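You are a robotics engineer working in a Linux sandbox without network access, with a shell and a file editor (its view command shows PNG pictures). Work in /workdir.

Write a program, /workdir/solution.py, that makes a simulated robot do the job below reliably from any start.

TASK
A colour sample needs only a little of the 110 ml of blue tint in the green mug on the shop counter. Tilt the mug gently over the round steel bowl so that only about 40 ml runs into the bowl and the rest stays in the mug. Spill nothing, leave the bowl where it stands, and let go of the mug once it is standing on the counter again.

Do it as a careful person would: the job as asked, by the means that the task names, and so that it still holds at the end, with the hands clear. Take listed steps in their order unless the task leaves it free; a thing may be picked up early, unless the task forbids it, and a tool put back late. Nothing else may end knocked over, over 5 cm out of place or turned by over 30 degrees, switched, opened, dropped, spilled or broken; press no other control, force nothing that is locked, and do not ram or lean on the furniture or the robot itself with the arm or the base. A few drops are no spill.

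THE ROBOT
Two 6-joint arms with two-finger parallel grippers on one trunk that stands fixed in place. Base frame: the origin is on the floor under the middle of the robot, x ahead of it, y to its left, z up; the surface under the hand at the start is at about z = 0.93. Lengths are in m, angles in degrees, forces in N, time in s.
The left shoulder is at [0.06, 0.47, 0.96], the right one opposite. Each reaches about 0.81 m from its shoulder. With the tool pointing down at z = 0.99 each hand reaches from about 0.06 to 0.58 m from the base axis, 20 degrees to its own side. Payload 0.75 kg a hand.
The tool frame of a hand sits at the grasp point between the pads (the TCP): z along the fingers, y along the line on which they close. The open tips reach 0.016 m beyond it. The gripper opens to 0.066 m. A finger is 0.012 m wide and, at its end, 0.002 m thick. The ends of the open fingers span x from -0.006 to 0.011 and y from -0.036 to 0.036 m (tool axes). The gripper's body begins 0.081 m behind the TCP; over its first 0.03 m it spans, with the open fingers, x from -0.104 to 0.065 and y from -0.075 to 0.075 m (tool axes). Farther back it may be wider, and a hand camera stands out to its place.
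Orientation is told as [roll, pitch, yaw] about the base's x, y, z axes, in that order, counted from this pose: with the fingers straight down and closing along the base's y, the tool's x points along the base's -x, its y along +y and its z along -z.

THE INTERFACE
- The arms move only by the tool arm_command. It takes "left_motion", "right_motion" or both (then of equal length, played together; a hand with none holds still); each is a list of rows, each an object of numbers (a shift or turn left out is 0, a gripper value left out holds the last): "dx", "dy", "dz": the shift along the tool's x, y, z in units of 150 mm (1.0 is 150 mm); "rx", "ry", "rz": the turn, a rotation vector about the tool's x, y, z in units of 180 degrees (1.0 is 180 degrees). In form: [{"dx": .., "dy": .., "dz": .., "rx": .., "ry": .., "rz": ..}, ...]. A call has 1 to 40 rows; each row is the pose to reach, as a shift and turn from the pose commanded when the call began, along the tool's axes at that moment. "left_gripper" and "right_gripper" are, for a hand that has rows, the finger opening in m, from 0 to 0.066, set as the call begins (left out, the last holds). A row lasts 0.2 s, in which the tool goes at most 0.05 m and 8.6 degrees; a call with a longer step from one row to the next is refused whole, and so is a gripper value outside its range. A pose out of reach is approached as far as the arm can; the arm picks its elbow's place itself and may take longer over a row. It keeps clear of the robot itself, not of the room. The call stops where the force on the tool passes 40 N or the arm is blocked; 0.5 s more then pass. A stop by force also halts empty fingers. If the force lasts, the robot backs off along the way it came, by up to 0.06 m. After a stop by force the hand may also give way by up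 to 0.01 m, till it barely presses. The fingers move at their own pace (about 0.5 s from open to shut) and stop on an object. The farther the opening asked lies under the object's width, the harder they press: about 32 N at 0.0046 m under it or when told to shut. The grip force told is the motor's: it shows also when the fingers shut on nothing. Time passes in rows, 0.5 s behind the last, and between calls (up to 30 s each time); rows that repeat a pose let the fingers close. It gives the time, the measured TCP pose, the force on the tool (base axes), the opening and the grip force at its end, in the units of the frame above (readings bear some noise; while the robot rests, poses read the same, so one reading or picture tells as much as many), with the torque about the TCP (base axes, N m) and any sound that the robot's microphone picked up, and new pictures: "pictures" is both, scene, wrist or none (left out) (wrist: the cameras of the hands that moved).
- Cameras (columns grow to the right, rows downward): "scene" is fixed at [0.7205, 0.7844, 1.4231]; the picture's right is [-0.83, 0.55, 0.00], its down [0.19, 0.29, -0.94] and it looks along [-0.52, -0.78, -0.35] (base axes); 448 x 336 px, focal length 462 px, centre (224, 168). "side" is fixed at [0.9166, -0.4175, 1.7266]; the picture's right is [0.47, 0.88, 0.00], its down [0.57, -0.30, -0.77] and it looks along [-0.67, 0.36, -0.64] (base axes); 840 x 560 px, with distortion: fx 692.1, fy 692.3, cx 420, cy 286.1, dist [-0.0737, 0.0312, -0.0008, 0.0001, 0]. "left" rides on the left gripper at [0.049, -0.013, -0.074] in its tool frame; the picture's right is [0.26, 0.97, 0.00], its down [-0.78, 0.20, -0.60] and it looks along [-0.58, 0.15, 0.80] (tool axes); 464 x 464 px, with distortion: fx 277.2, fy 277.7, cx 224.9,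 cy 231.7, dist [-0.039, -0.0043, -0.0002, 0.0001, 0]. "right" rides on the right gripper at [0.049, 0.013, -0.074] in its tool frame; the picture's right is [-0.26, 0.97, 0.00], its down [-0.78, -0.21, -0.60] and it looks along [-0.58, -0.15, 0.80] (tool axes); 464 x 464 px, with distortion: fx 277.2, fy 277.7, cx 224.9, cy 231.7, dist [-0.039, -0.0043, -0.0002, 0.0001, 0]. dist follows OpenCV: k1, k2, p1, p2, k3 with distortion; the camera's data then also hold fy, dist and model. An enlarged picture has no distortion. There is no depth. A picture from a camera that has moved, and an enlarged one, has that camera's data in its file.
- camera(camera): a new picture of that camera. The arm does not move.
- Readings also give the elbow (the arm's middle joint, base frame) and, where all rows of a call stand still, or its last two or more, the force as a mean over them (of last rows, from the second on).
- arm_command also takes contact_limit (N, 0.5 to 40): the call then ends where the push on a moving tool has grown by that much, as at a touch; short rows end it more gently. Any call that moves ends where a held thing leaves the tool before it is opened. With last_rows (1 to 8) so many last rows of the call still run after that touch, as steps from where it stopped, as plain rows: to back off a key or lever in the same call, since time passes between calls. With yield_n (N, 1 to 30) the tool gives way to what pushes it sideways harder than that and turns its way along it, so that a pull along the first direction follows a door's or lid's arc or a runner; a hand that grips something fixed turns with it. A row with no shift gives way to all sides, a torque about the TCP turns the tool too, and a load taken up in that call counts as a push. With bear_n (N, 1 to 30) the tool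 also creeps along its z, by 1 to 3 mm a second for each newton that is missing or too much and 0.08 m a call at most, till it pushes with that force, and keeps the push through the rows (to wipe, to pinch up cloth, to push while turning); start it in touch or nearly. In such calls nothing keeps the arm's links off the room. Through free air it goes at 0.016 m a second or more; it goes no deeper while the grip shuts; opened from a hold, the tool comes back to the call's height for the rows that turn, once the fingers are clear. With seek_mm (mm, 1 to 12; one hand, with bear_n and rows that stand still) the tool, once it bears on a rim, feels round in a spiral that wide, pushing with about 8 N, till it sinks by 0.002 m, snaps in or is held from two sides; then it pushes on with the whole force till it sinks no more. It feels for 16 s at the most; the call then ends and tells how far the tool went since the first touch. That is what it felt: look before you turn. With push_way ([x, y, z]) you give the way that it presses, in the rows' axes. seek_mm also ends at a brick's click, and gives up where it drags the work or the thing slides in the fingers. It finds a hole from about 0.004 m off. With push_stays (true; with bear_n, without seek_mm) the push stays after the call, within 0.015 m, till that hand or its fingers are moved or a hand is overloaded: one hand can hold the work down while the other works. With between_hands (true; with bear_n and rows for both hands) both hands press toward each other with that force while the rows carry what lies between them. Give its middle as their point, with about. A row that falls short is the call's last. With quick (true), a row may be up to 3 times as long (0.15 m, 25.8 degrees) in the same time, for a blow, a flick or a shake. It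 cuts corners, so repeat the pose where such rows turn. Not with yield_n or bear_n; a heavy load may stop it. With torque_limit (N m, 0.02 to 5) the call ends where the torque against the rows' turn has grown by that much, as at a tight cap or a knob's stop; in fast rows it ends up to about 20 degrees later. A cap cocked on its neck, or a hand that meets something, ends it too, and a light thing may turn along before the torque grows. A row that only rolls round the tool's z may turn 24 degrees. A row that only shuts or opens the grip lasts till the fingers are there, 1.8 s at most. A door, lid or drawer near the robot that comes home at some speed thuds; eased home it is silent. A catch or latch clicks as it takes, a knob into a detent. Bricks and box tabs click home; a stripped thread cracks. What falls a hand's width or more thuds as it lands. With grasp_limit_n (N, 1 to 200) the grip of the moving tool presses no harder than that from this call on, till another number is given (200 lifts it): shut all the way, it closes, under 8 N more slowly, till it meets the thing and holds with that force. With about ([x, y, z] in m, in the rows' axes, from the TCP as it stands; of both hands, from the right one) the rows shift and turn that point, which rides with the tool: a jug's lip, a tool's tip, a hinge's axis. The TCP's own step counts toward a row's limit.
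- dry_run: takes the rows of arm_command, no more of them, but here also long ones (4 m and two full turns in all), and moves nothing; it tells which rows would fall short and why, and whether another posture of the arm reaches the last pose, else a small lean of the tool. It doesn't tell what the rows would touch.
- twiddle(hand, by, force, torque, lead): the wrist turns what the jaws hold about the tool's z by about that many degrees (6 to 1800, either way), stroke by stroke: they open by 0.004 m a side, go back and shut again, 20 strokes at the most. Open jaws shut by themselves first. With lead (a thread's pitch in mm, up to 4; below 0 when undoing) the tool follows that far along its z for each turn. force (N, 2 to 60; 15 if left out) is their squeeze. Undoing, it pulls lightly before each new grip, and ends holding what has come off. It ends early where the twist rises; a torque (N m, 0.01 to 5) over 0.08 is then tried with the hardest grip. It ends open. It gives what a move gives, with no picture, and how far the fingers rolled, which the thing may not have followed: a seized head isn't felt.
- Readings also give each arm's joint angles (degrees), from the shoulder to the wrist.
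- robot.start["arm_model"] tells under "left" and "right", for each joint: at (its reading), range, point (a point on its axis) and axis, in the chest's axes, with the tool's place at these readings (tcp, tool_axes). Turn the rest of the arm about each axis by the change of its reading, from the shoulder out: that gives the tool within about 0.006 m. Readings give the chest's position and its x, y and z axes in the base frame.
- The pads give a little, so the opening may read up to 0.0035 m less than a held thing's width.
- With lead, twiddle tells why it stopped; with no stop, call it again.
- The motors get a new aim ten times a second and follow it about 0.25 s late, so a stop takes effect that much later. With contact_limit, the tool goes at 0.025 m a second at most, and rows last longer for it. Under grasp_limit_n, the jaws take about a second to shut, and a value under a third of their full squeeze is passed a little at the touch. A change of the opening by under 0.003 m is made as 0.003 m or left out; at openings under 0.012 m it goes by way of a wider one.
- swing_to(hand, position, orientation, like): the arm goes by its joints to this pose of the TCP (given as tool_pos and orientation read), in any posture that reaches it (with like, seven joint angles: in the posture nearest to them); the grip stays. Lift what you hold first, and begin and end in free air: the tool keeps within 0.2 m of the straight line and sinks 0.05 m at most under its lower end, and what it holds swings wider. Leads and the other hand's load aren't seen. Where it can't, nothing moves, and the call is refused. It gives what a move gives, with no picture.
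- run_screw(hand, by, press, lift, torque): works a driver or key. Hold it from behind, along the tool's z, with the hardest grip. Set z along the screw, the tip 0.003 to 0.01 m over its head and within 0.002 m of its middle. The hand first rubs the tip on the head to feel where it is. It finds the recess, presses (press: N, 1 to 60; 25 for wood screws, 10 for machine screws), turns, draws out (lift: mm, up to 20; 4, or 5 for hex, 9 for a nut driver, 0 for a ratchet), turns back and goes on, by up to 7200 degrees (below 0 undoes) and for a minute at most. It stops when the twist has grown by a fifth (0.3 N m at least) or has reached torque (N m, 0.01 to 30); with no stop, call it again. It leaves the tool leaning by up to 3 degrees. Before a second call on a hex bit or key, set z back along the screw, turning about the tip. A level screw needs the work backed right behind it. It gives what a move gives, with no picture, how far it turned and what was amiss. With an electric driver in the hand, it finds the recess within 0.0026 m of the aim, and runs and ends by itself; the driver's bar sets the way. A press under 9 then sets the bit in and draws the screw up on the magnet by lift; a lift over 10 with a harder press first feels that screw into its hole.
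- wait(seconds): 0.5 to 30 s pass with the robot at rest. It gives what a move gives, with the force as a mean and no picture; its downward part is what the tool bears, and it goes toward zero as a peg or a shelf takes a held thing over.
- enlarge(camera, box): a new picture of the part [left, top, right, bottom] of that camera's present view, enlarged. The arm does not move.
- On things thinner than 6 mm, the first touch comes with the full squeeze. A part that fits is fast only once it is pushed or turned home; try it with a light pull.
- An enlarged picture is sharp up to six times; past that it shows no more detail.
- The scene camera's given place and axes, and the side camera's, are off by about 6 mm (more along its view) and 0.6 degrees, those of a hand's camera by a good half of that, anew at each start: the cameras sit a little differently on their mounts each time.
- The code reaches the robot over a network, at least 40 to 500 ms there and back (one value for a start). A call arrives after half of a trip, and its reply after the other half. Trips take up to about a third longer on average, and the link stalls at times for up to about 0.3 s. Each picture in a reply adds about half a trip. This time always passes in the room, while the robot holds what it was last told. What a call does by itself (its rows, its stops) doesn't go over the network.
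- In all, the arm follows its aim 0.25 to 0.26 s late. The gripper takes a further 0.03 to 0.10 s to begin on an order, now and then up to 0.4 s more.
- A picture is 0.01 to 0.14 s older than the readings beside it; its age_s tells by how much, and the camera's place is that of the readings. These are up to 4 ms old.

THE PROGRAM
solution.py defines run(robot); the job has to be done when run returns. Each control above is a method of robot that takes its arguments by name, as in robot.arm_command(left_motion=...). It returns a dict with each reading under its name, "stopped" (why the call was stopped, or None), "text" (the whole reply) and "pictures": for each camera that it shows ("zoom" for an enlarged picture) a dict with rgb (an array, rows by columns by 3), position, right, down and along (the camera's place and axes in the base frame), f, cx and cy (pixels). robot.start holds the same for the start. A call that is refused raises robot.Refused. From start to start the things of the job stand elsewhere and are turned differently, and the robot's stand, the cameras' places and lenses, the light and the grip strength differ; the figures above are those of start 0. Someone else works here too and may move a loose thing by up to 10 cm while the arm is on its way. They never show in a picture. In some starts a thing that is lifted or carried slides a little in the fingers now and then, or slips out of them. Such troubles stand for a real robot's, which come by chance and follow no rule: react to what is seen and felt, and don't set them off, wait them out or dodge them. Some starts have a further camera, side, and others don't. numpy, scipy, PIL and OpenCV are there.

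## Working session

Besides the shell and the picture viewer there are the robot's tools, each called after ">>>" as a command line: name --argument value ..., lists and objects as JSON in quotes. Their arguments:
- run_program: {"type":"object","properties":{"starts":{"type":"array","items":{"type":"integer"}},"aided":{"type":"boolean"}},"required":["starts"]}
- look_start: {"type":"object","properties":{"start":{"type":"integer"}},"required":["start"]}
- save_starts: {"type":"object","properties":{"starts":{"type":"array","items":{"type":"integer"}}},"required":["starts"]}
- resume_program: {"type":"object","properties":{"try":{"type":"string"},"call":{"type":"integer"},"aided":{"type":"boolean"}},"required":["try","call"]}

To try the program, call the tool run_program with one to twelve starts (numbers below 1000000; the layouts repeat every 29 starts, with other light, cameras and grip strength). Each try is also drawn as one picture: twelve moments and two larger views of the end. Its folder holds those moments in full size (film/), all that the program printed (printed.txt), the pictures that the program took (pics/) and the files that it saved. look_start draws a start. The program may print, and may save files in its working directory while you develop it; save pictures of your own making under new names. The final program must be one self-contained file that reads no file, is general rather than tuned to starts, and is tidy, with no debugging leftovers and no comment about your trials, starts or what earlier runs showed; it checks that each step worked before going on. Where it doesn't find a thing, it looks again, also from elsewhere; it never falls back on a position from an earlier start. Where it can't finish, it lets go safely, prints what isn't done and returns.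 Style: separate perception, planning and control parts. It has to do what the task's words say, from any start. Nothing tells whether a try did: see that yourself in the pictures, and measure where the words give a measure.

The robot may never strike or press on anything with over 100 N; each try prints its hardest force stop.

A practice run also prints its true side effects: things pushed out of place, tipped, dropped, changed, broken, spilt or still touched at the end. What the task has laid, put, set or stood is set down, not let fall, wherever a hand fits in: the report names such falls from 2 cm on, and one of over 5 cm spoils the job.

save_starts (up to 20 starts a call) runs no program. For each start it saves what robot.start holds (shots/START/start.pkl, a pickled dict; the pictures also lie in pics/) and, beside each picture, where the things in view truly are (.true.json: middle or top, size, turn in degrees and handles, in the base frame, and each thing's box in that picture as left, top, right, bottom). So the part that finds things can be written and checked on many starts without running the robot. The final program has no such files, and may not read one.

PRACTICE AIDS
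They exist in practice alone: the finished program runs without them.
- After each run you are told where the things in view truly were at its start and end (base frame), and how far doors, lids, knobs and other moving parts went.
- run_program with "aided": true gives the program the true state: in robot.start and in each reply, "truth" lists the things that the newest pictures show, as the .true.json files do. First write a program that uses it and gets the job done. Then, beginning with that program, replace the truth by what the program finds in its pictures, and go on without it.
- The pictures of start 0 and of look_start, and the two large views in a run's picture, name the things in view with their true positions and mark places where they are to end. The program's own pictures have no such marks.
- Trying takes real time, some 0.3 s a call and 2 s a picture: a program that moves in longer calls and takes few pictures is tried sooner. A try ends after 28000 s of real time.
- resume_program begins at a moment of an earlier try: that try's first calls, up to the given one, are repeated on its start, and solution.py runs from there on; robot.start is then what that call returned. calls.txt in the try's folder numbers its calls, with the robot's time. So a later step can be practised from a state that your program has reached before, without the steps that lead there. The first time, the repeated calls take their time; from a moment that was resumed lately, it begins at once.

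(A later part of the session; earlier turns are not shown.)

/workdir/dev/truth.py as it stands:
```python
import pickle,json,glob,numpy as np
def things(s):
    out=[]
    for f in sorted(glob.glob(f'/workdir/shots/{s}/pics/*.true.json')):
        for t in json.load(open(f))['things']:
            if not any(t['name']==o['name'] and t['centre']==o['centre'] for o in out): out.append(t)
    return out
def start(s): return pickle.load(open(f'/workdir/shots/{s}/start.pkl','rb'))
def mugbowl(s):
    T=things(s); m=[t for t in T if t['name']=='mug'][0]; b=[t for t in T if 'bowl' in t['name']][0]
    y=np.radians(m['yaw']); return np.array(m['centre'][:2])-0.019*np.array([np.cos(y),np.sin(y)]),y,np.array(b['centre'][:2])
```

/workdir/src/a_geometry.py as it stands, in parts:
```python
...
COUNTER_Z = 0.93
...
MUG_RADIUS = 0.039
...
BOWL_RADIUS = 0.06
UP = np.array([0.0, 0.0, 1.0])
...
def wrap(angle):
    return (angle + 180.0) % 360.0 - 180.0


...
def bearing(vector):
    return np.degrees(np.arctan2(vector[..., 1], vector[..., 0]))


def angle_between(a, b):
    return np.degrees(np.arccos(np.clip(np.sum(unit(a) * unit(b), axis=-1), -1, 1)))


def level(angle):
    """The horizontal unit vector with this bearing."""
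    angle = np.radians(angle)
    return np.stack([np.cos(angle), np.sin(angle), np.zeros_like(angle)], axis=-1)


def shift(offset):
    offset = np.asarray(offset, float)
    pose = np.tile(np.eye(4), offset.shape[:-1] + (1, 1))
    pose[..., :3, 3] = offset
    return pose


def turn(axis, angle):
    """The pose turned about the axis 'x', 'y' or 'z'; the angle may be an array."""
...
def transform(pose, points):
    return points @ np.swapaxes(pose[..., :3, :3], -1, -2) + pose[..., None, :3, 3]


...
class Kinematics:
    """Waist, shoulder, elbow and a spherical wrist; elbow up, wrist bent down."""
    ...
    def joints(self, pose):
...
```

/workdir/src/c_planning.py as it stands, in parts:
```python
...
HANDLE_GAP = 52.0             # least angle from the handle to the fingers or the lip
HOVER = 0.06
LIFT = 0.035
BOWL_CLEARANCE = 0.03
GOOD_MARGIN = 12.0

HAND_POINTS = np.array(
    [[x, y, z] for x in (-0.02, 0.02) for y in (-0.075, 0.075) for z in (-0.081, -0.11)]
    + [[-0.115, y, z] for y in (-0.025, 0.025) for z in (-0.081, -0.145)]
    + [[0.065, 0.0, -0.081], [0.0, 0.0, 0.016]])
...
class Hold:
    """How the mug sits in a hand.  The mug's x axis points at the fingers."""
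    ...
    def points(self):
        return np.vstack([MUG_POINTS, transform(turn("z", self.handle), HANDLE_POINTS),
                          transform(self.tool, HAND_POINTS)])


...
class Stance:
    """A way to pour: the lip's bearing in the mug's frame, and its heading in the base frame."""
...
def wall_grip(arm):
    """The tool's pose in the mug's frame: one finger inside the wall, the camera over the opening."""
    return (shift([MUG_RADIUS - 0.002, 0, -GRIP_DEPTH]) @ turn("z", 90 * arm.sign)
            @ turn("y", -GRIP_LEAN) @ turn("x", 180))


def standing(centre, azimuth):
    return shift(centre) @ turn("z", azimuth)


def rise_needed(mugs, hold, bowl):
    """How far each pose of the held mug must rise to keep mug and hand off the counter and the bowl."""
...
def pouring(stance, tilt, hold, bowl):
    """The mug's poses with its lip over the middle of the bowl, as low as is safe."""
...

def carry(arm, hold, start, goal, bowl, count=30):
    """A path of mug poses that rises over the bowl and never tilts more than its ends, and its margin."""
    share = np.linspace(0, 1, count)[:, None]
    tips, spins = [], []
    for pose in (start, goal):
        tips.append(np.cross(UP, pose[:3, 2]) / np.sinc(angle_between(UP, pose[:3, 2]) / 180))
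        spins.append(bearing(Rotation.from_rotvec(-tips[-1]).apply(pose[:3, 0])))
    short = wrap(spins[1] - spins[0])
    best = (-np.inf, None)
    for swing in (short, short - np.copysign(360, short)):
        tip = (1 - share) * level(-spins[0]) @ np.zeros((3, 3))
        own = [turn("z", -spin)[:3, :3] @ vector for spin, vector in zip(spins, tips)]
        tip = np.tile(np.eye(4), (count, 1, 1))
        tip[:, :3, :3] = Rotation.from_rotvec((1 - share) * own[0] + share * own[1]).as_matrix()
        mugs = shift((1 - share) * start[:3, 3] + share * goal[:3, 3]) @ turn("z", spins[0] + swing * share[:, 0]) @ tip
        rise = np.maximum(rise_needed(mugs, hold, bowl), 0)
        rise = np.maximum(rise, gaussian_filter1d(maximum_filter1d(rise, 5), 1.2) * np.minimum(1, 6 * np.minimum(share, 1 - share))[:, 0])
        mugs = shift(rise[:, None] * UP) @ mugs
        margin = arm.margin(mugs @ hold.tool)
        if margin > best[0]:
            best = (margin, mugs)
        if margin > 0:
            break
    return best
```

View /workdir/dev/m1.png

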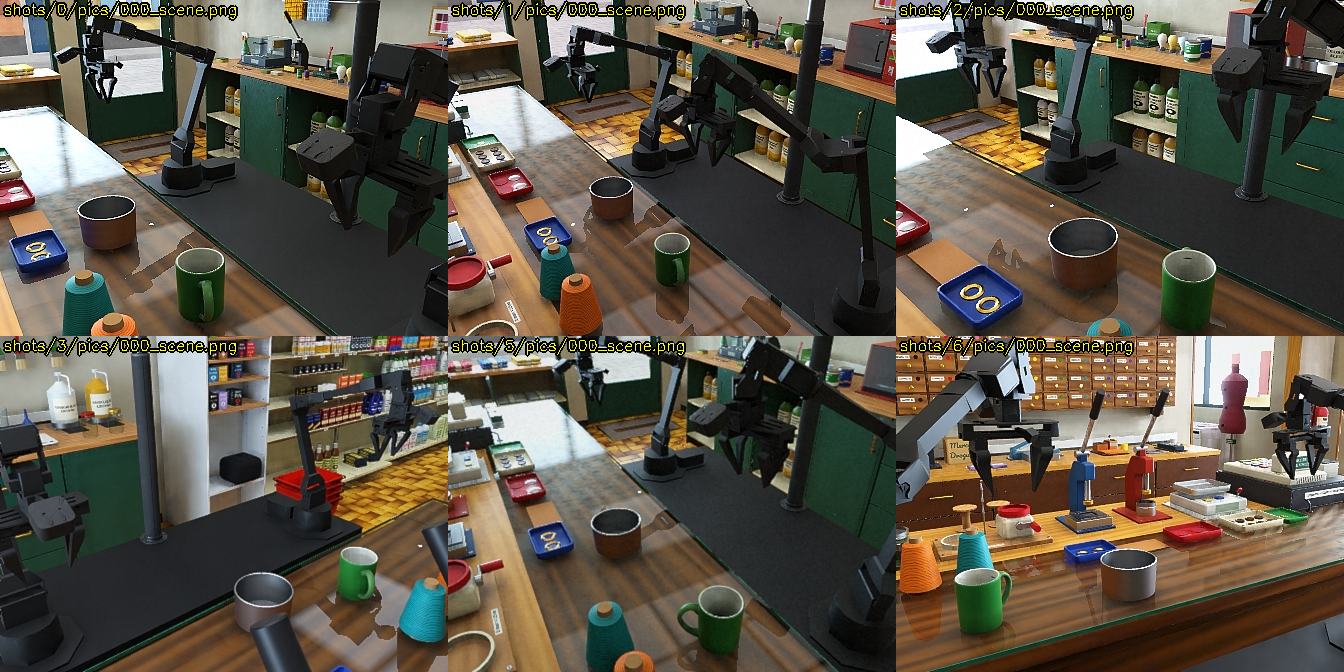

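```bash
cd /workdir && python3 - <<'E'
s=open('src/c_planning.py').read()
s=s[:s.index('def carry(')]
s+='''def carry(arm, hold, start, goal, bowl, count=30):
    """The joint margin and the mug's poses on a way that rises over the bowl and tilts no more than its ends."""
    share = np.linspace(0, 1, count)[:, None]
    spins, tips = [], []
    for pose in (start, goal):
        tip = Rotation.from_rotvec(np.cross(UP, pose[:3, 2]) / np.sinc(angle_between(UP, pose[:3, 2]) / 180))
        spins.append(bearing(tip.inv().apply(pose[:3, 0])))
        tips.append(turn("z", -spins[-1])[:3, :3] @ tip.as_rotvec())
    tipping = shift(np.zeros((count, 3)))
    tipping[:, :3, :3] = Rotation.from_rotvec((1 - share) * tips[0] + share * tips[1]).as_matrix()
    line = shift((1 - share) * start[:3, 3] + share * goal[:3, 3])
    fade = np.minimum(1, 6 * np.minimum(share, 1 - share))
    short = wrap(spins[1] - spins[0])
    ways = []
    for swing in (short, short - np.copysign(360, short)):
        mugs = line @ turn("z", spins[0] + swing * share[:, 0]) @ tipping
        rise = np.maximum(rise_needed(mugs, hold, bowl), 0)[:, None]
        rise = np.maximum(rise, fade * gaussian_filter1d(maximum_filter1d(rise, 5, axis=0), 1.2, axis=0))
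        mugs = shift(rise * UP) @ mugs
        ways.append((arm.margin(mugs @ hold.tool), mugs))
    return max(ways, key=lambda way: min(way[0], 0))


def grasp_scores(arm, centre, bowl):
    """For each of AZIMUTHS, how well the hand reaches that part of a standing mug's wall."""
    grip = wall_grip(arm)
    tools = standing(centre + np.array([[0.0], [HOVER]]) * UP, AZIMUTHS[:, None]) @ grip
    hand = transform(tools[:, 0], HAND_POINTS)
    low = hand[..., 2] < COUNTER_Z + CLUTTER_HEIGHT
    overhang = np.where(low, hand[..., 0] - centre[0], 0).max(axis=1)
    bowl_gap = np.where(low, np.linalg.norm(hand[..., :2] - bowl[:2], axis=-1), 1).min(axis=1) - BOWL_RADIUS
    return np.minimum.reduce([arm.margin(tools), 500 * (FREE_BEHIND - overhang) + GOOD_MARGIN,
                              500 * (bowl_gap - BOWL_CLEARANCE)])


def stance_scores(arm, hold, bowl, tilts):
    """The workable stances, the best first, each with its score."""
    found = []
    for opposite, penalty in ((165.0, 0.0), (150.0, 3.0), (180.0, 3.0)):
        lip = -arm.sign * opposite
        if abs(wrap(hold.handle - lip)) < HANDLE_GAP:
            continue
        margins = arm.margin(pouring(Stance(lip, AZIMUTHS[:, None]), tilts, hold, bowl) @ hold.tool)
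        found += [(min(margin, GOOD_MARGIN) + 0.05 * margin - penalty, Stance(lip, heading))
                  for margin, heading in zip(margins, AZIMUTHS) if margin > 0]
    return sorted(found, key=lambda entry: -entry[0])


def plan_pour(arm, hold, start, bowl, tilts):
    """The score and the stance for a mug that is held at `start`, or None."""
    options = []
    for score, stance in stance_scores(arm, hold, bowl, tilts)[:8]:
        margin, _ = carry(arm, hold, start, pouring(stance, tilts[0], hold, bowl), bowl)
        if margin > 0:
            options.append((min(score, margin + 3), stance))
            if margin + 3 >= score:
                break
    return max(options, key=lambda option: option[0], default=None)


@dataclass
class Plan:
    """Which arm takes the mug where; it pours, or stands the mug at the pose `relay`."""
    score: float
    arm: Kinematics
    azimuth: float
    relay: np.ndarray = None


def plan_direct(arm, centre, handle, bowl, tilts):
    plans = []
    for score, azimuth in sorted(zip(grasp_scores(arm, centre, bowl), AZIMUTHS), reverse=True):
        hold = Hold(wall_grip(arm), wrap(handle - azimuth))
        if score <= max([0] + [plan.score for plan in plans]):
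            break
        if abs(hold.handle) >= HANDLE_GAP:
            pour = plan_pour(arm, hold, standing(centre + LIFT * UP, azimuth), bowl, tilts)
            if pour:
                plans.append(Plan(min(score, pour[0]), arm, azimuth))
    return max(plans, key=lambda plan: plan.score, default=None)


def relay_spots(centre, bowl):
    """Places between the mug and the bowl, where the counter is known to be."""
    spots = [centre + share * (bowl - centre) * [1, 1, 0] for share in np.linspace(0, 1, 21)]
    front = min(centre[0], bowl[0] - BOWL_RADIUS + MUG_RADIUS)
    spots += [np.array([front, spot[1], spot[2]]) for spot in spots]
    return [spot for spot in spots if np.linalg.norm((spot - bowl)[:2]) > RELAY_GAP]


def plan_relay(arms, centre, handle, bowl, tilts):
    """A move of the mug after which one of the arms can pour."""
    spots = relay_spots(centre, bowl)
    reach = {arm: np.array([grasp_scores(arm, spot, bowl) for spot in spots]) for arm in arms}
    offset = wrap(AZIMUTHS[:, None] - AZIMUTHS)
    candidates = []
    for pourer in arms:
        stances = stance_scores(pourer, Hold(wall_grip(pourer), 90 * pourer.sign), bowl, tilts)
        if not stances:
            continue
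        spare = np.minimum(np.abs(offset), np.abs(wrap(offset + 165 * pourer.sign))) - HANDLE_GAP
        by_handle = np.minimum(reach[pourer][:, None], spare).max(axis=2).clip(max=stances[0][0])
        for mover in arms:
            for score, azimuth in zip(grasp_scores(mover, centre, bowl), AZIMUTHS):
                steps = round(wrap(handle - azimuth) / AZIMUTHS[1])
                if score <= 0 or abs(wrap(handle - azimuth)) < HANDLE_GAP:
                    continue
                scores = np.minimum(reach[mover], np.roll(by_handle, -steps, axis=1)).clip(max=min(score, GOOD_MARGIN))
                scores = scores - 0.01 * np.abs(wrap(AZIMUTHS - azimuth)) * (scores > 0)
                spot, end = np.unravel_index(scores.argmax(), scores.shape)
                candidates.append((scores[spot, end], mover, pourer, azimuth, spots[spot], AZIMUTHS[end]))
    for score, mover, pourer, azimuth, spot, end in sorted(candidates, key=lambda entry: -entry[0])[:12]:
        hold = Hold(wall_grip(mover), wrap(handle - azimuth))
        margin, _ = carry(mover, hold, standing(centre + LIFT * UP, azimuth), standing(spot + LIFT * UP, end), bowl)
        if margin > 0 and plan_direct(pourer, spot, end + hold.handle, bowl, tilts):
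            return Plan(min(score, margin + 3), mover, azimuth, standing(spot, end))
    return None
'''
s=s.replace("GOOD_MARGIN = 12.0\n","""CLUTTER_HEIGHT = 0.13         # of unknown things farther back on the counter
FREE_BEHIND = 0.06            # how far behind the mug's axis low parts of the hand may freely go
RELAY_GAP = 0.14
GOOD_MARGIN = 12.0
AZIMUTHS = np.arange(0.0, 360.0, 10.0)
""")
open('src/c_planning.py','w').write(s)
E
cat > dev/pe.py <<'E'
import time,sys
exec(open('../src/a_geometry.py').read()+open('../src/c_planning.py').read())
from truth import *
st=start(0); arms=[Kinematics(st,s) for s in ('left','right')]; names=dict(zip(arms,'LR'))
def clear(P,T):
    best=(9,'')
    for t in T:
        if t['name']=='mug' or t['centre'][2]<.9: continue
        c=np.array(t['centre']); h=np.array(t['size'])/2; d=(P.reshape(-1,3)-c)@turn('z',t['yaw'])[:3,:3]
        if 'cone' in t['name'] or 'bowl' in t['name']:
            r=h[0]*(1-.45*np.clip((d[:,2]+h[2])/(2*h[2]),0,1)*('cone' in t['name'])); g=np.hypot(np.maximum(np.hypot(d[:,0],d[:,1])-r,0),np.maximum(abs(d[:,2])-h[2],0))
        else: g=np.linalg.norm(np.maximum(abs(d)-h,0),axis=1)
        if 'bowl' not in t['name']: best=min(best,(round(g.min()*1e3),t['name'])) if best[0]!=9 or best[1] else (round(g.min()*1e3),t['name'])
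    return best
tilts=np.array([42.,55,68,80])
for s in range(29):
    m,y,b=mugbowl(s); c=np.r_[m,1.025]; b=np.r_[b,1.0]; h=np.degrees(y); T=things(s); t0=time.time(); out=''
    P=[plan_direct(a,c,h,b,tilts) for a in arms]; p=max([p for p in P if p],key=lambda p:p.score,default=None)
    out+='direct %s '%(p and '%s %.0f'%(names[p.arm],p.score))
    if not p or p.score<5:
        r=plan_relay(arms,c,h,b,tilts)
        if r:
            hold=Hold(wall_grip(r.arm),wrap(h-r.azimuth)); mg,path=carry(r.arm,hold,standing(c+LIFT*UP,r.azimuth),shift(LIFT*UP)@r.relay,b)
            path=np.concatenate([standing(c,r.azimuth)[None],path,r.relay[None]])
            out+='| relay %s %.0f az %.0f->%.0f to %s %s '%(names[r.arm],r.score,r.azimuth,bearing(r.relay[:3,0]),r.relay[:2,3].round(2),clear(transform(path,hold.points()),T))
            c=r.relay[:3,3]; h=bearing(r.relay[:3,0])+hold.handle
            P=[plan_direct(a,c,h,b,tilts) for a in arms]; p=max([p for p in P if p],key=lambda p:p.score,default=None)
        else: out+='| NO RELAY '
    if p:
        hold=Hold(wall_grip(p.arm),wrap(h-p.azimuth)); sc,stn=plan_pour(p.arm,hold,standing(c+LIFT*UP,p.azimuth),b,tilts)
        mg,path=carry(p.arm,hold,standing(c+LIFT*UP,p.azimuth),pouring(stn,tilts[0],hold,b),b)
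        path=np.concatenate([standing(c,p.azimuth)[None],path,pouring(stn,tilts,hold,b)])
        out+='| %s %.0f az %.0f hd %.0f lip %.0f eta %.0f %s q %s %s'%(names[p.arm],p.score,p.azimuth,hold.handle,stn.lip,stn.heading,clear(transform(path,hold.points()),T),p.arm.joints(path[0]@hold.tool).round().astype(int),p.arm.joints(path[-2]@hold.tool).round().astype(int))
    print(s,m.round(2),b[:2].round(2),out,'%.1fs'%(time.time()-t0))
E
cd dev && python3 pe.py
```

```text
0 [0.4  0.23] [ 0.44 -0.1 ] direct None | NO RELAY  0.0s
1 [0.4 0.2] [ 0.38 -0.14] direct None | relay L 12 az 130->90 to [0.36 0.01] (151, 'wool cone') | R 11 az 260 hd 131 lip -165 eta 130 (178, 'wool cone') q [ 69  30  64 -35  80 -97] [  66    6  102  -83   79 -139] 0.1s
2 [0.39 0.17] [ 0.42 -0.03] direct L 10 | L 10 az 120 hd 96 lip 150 eta 210 (95, 'wool cone') q [ 57   8  97 -36  76 -84] [  68   31   70  -92   68 -133] 0.0s
3 [0.46 0.13] [ 0.39 -0.09] direct L 3 | relay L 3 az 30->30 to [0.46 0.13] (71, 'wool cone') | L 3 az 100 hd -131 lip 150 eta 190 (115, 'wool cone') q [  49   14   89  -34   62 -109] [  68   31   69  -96   49 -132] 0.1s
4 [0.38 0.18] [ 0.38 -0.17] direct None | relay L 12 az 70->70 to [ 0.36 -0.01] (162, 'wool cone') | R 13 az 250 hd 66 lip -165 eta 120 (162, 'blank dish') q [ 69  28  67 -35  85 -88] [  65    5  103  -81   88 -137] 0.1s
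5 [0.39 0.4 ] [0.44 0.04] direct L 13 | L 13 az 110 hd -140 lip 165 eta 230 (89, 'wool cone') q [  19  -24  131  -29   48 -125] [  65   28   68  -81   79 -150] 0.0s
6 [0.36 0.28] [ 0.36 -0.04] direct L 13 | L 13 az 80 hd -142 lip 165 eta 220 (132, 'wool cone') q [  35  -20  129  -22   42 -142] [  75   31   64  -81   80 -152] 0.0s
7 [0.51 0.17] [ 0.44 -0.1 ] direct None | NO RELAY  0.0s
8 [0.39 0.19] [ 0.31 -0.21] direct None | relay L 12 az 70->50 to [0.29 0.09] (107, 'wool cone') | R 13 az 310 hd -73 lip -165 eta 130 (173, 'leather luggage tag') q [  70   28   68  -20   55 -143] [  72  -11  121  -82   85 -135] 0.1s
9 [0.45 0.27] [ 0.45 -0.03] direct L 9 | L 9 az 160 hd 95 lip 150 eta 200 (32, 'wool cone') q [ 43  16  86 -32  93 -64] [  62   29   73  -96   53 -130] 0.0s
10 [0.34 0.24] [ 0.32 -0.05] direct L 13 | L 13 az 70 hd -134 lip 165 eta 220 (35, 'wool cone') q [  40  -20  129  -18   40 -150] [  79   32   63  -81   84 -152] 0.0s
11 [0.49 0.18] [ 0.36 -0.09] direct L 8 | L 8 az 100 hd -134 lip 150 eta 190 (272, 'blank dish') q [  41   13   91  -32   57 -115] [  71   30   72  -96   52 -131] 0.0s
12 [0.43 0.25] [ 0.4 -0.1] direct L -1 | relay L -1 az 20->20 to [0.43 0.25] (95, 'wool cone') | L -1 az 80 hd -157 lip 150 eta 190 (121, 'wool cone') q [  32   -7  116  -19   40 -147] [  67   34   65  -95   47 -134] 0.1s
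13 [0.39 0.07] [ 0.31 -0.06] direct L 6 | L 6 az 80 hd 111 lip 165 eta 220 (127, 'wool cone') q [  56   12   92  -31   54 -120] [  81   33   60  -80   86 -153] 0.0s
14 [0.37 0.36] [0.35 0.02] direct L 13 | L 13 az 120 hd 55 lip 165 eta 230 (128, 'wool cone') q [  35  -21  130  -36   61 -100] [  75   25   74  -80   90 -146] 0.0s
15 [0.43 0.26] [ 0.41 -0.03] direct L 10 | L 10 az 130 hd -61 lip 150 eta 210 (109, 'wool cone') q [ 44   3 104 -37  73 -84] [  69   30   71  -92   69 -132] 0.0s
16 [0.32 0.05] [ 0.3 -0.2] direct None | relay L 12 az 50->50 to [0.31 0.  ] (153, 'wool cone') | R 13 az 260 hd 58 lip -165 eta 130 (170, 'eyelet dish') q [ 73  25  73 -35  80 -91] [  75  -10  120  -81   87 -135] 0.1s
17 [0.34 0.2 ] [ 0.32 -0.1 ] direct L 10 | L 10 az 160 hd 95 lip 150 eta 190 (45, 'wool cone') q [ 60  14  90 -26 100 -49] [  77   28   75  -96   57 -130] 0.0s
18 [0.49 0.12] [ 0.37 -0.09] direct L 7 | L 7 az 100 hd 93 lip 150 eta 190 (138, 'wool cone') q [  46   21   79  -32   63 -113] [  71   30   71  -96   51 -131] 0.0s
19 [0.46 0.18] [ 0.47 -0.05] direct L -2 | NO RELAY | L -2 az 110 hd -59 lip 150 eta 200 (69, 'wool cone') q [  47   11   94  -36   65 -100] [  61   35   63  -93   51 -135] 0.0s
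20 [0.36 0.17] [ 0.45 -0.21] direct None | relay L 12 az 120->120 to [0.38 0.06] (121, 'wool cone') | R 12 az 300 hd 126 lip -165 eta 110 (117, 'blank dish') q [  61   30   65  -21   56 -142] [  54   11   95  -81   88 -139] 0.1s
21 [0.51 0.13] [ 0.46 -0.11] direct None | NO RELAY  0.0s
22 [0.36 0.17] [ 0.32 -0.1 ] direct L 10 | L 10 az 110 hd -156 lip 150 eta 190 (140, 'wool cone') q [ 59   2 106 -37  70 -88] [  76   28   74  -95   57 -130] 0.0s
23 [0.47 0.15] [ 0.44 -0.11] direct None | NO RELAY  0.0s
24 [0.45 0.26] [0.42 0.  ] direct L 13 | L 13 az 150 hd -58 lip 165 eta 230 (87, 'wool cone') q [ 45  14  90 -34  87 -70] [  68   34   59  -81   84 -153] 0.0s
25 [0.43 0.31] [ 0.34 -0.14] direct None | relay L 12 az 140->90 to [0.32 0.02] (79, 'wool cone') | R 13 az 260 hd 131 lip -165 eta 130 (172, 'wool cone') q [ 74  28  68 -35  82 -92] [  72    4  105  -81   85 -137] 0.1s
26 [0.43 0.34] [ 0.44 -0.16] direct None | relay L 11 az 160->60 to [ 0.41 -0.01] (111, 'wool cone') | R 11 az 260 hd -74 lip -165 eta 130 (164, 'blank dish') q [  62   29   65  -34   76 -102] [  57    7  101  -86   70 -140] 0.1s
27 [0.5  0.11] [ 0.4  -0.14] direct None | relay L 8 az 110->90 to [0.38 0.01] (221, 'ribbon reel') | R 6 az 260 hd 130 lip -165 eta 130 (149, 'leather luggage tag') q [ 67  32  61 -35  80 -99] [  63    8  100  -84   76 -140] 0.1s
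28 [0.49 0.16] [ 0.44 -0.01] direct L 9 | L 9 az 120 hd -61 lip 150 eta 210 (54, 'wool cone') q [ 47  21  79 -35  75 -95] [  65   29   73  -93   65 -131] 0.0s
```

```bash
cd /workdir/dev && cat > pe2.py <<'E'
import time,sys
exec(open('../src/a_geometry.py').read()+open('../src/c_planning.py').read())
from truth import *
st=start(0); arms=[Kinematics(st,s) for s in ('left','right')]; L,R=arms
def reach(arm,lip,tilts,lean=35):
    global GRIP_LEAN; GRIP_LEAN=lean
    hold=Hold(wall_grip(arm),-90); out=[]
    for need in (0,5,10):
        best=None
        for d in np.arange(.55,.8,.005):
            b=np.r_[(arm.shoulder+d*level(-57))[:2],1.0]
            m=arm.margin(pouring(Stance(lip,AZIMUTHS[:,None]),tilts,hold,b)@hold.tool)
            if m.max()>need: best=(round(float(d),3),int(AZIMUTHS[m.argmax()]))
        out.append(best)
    return out
for lean in (35,45):
  for t0 in (42,50,56):
    for lip in (180,165,150,135,120): print(lean,t0,lip,reach(L,lip,np.array([t0,60,68,80.]),lean))
for lean in (25,35,45):
    GRIP_LEAN=lean
    for HOVER in (.06,.045):
        print('pick',lean,HOVER,[(round(float(d),2),int(L.margin(standing(np.r_[(L.shoulder+d*level(-55))[:2],1.025]+np.array([[0.0],[HOVER]])*UP,AZIMUTHS[:,None])@wall_grip(L)).max())) for d in np.arange(.56,.7,.02)])
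for s in range(29):
    m,y,b=mugbowl(s); e=[t['centre'][0] for t in things(s) if t['name']=='ribbon reel']
    print(s,m.round(2),b.round(2),e[:1],np.linalg.norm(b-L.shoulder[:2]).round(3),end=' | ')
E
python3 pe2.py
```

```text
35 42 180 [(0.585, 150), (0.555, 140), None]
35 42 165 [(0.625, 210), (0.615, 220), (0.6, 220)]
35 42 150 [(0.665, 190), (0.65, 200), (0.64, 200)]
35 42 135 [(0.68, 180), (0.675, 180), (0.665, 180)]
35 42 120 [(0.695, 160), (0.69, 160), (0.675, 170)]
35 50 180 [(0.615, 150), (0.585, 140), (0.58, 140)]
35 50 165 [(0.64, 210), (0.62, 140), (0.61, 140)]
35 50 150 [(0.68, 190), (0.675, 190), (0.665, 190)]
35 50 135 [(0.705, 170), (0.7, 170), (0.69, 170)]
35 50 120 [(0.71, 160), (0.705, 160), (0.69, 170)]
35 56 180 [(0.635, 150), (0.61, 140), (0.6, 140)]
35 56 165 [(0.665, 150), (0.64, 140), (0.635, 140)]
35 56 150 [(0.7, 180), (0.69, 180), (0.675, 190)]
35 56 135 [(0.715, 170), (0.71, 170), (0.7, 170)]
35 56 120 [(0.72, 160), (0.71, 160), (0.695, 170)]
45 42 180 [(0.605, 160), (0.575, 150), (0.565, 150)]
45 42 165 [(0.67, 210), (0.65, 220), (0.645, 220)]
45 42 150 [(0.7, 190), (0.69, 190), (0.675, 190)]
45 42 135 [(0.71, 170), (0.705, 170), (0.695, 180)]
45 42 120 [(0.715, 160), (0.705, 170), (0.695, 170)]
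45 50 180 [(0.635, 160), (0.605, 150), (0.595, 150)]
45 50 165 [(0.68, 210), (0.67, 210), (0.645, 220)]
45 50 150 [(0.71, 190), (0.705, 190), (0.695, 190)]
45 50 135 [(0.725, 170), (0.715, 180), (0.705, 180)]
45 50 120 [(0.725, 160), (0.715, 170), (0.705, 170)]
45 56 180 [(0.65, 160), (0.625, 150), (0.615, 150)]
45 56 165 [(0.685, 210), (0.68, 210), (0.66, 210)]
45 56 150 [(0.725, 180), (0.715, 180), (0.705, 190)]
45 56 135 [(0.73, 170), (0.72, 180), (0.71, 180)]
45 56 120 [(0.73, 160), (0.72, 170), (0.71, 170)]
pick 25 0.06 [(0.56, 20), (0.58, 13), (0.6, 3), (0.62, -12), (0.64, -28), (0.66, -28), (0.68, -28)]
pick 25 0.045 [(0.56, 24), (0.58, 16), (0.6, 7), (0.62, -5), (0.64, -28), (0.66, -28), (0.68, -28)]
pick 35 0.06 [(0.56, 32), (0.58, 26), (0.6, 19), (0.62, 12), (0.64, 1), (0.66, -16), (0.68, -28)]
pick 35 0.045 [(0.56, 35), (0.58, 29), (0.6, 21), (0.62, 15), (0.64, 5), (0.66, -8), (0.68, -28)]
pick 45 0.06 [(0.56, 38), (0.58, 32), (0.6, 30), (0.62, 26), (0.64, 18), (0.66, 9), (0.68, 0)]
pick 45 0.045 [(0.56, 40), (0.58, 35), (0.6, 33), (0.62, 27), (0.64, 21), (0.66, 13), (0.68, 3)]
0 [0.4  0.23] [ 0.44 -0.1 ] [0.575] 0.681 | 1 [0.4 0.2] [ 0.38 -0.14] [] 0.687 | 2 [0.39 0.17] [ 0.42 -0.03] [] 0.615 | 3 [0.46 0.13] [ 0.39 -0.09] [0.625] 0.65 | 4 [0.38 0.18] [ 0.38 -0.17] [0.575] 0.718 | 5 [0.39 0.4 ] [0.44 0.04] [] 0.576 | 6 [0.36 0.28] [ 0.36 -0.04] [] 0.588 | 7 [0.51 0.17] [ 0.44 -0.1 ] [0.675] 0.684 | 8 [0.39 0.19] [ 0.31 -0.21] [0.575] 0.727 | 9 [0.45 0.27] [ 0.45 -0.03] [] 0.634 | 10 [0.34 0.24] [ 0.32 -0.05] [0.471] 0.579 | 11 [0.49 0.18] [ 0.36 -0.09] [] 0.639 | 12 [0.43 0.25] [ 0.4 -0.1] [] 0.663 | 13 [0.39 0.07] [ 0.31 -0.06] [0.543] 0.581 | 14 [0.37 0.36] [0.35 0.02] [] 0.533 | 15 [0.43 0.26] [ 0.41 -0.03] [] 0.609 | 16 [0.32 0.05] [ 0.3 -0.2] [0.531] 0.714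 | 17 [0.34 0.2 ] [ 0.32 -0.1 ] [0.468] 0.62 | 18 [0.49 0.12] [ 0.37 -0.09] [0.625] 0.642 | 19 [0.46 0.18] [ 0.47 -0.05] [] 0.663 | 20 [0.36 0.17] [ 0.45 -0.21] [0.542] 0.782 | 21 [0.51 0.13] [ 0.46 -0.11] [0.632] 0.705 | 22 [0.36 0.17] [ 0.32 -0.1 ] [0.575] 0.625 | 23 [0.47 0.15] [ 0.44 -0.11] [0.626] 0.693 | 24 [0.45 0.26] [0.42 0.  ] [] 0.59 | 25 [0.43 0.31] [ 0.34 -0.14] [] 0.667 | 26 [0.43 0.34] [ 0.44 -0.16] [] 0.737 | 27 [0.5  0.11] [ 0.4  -0.14] [0.67] 0.698 | 28 [0.49 0.16] [ 0.44 -0.01] [] 0.613 | 
```

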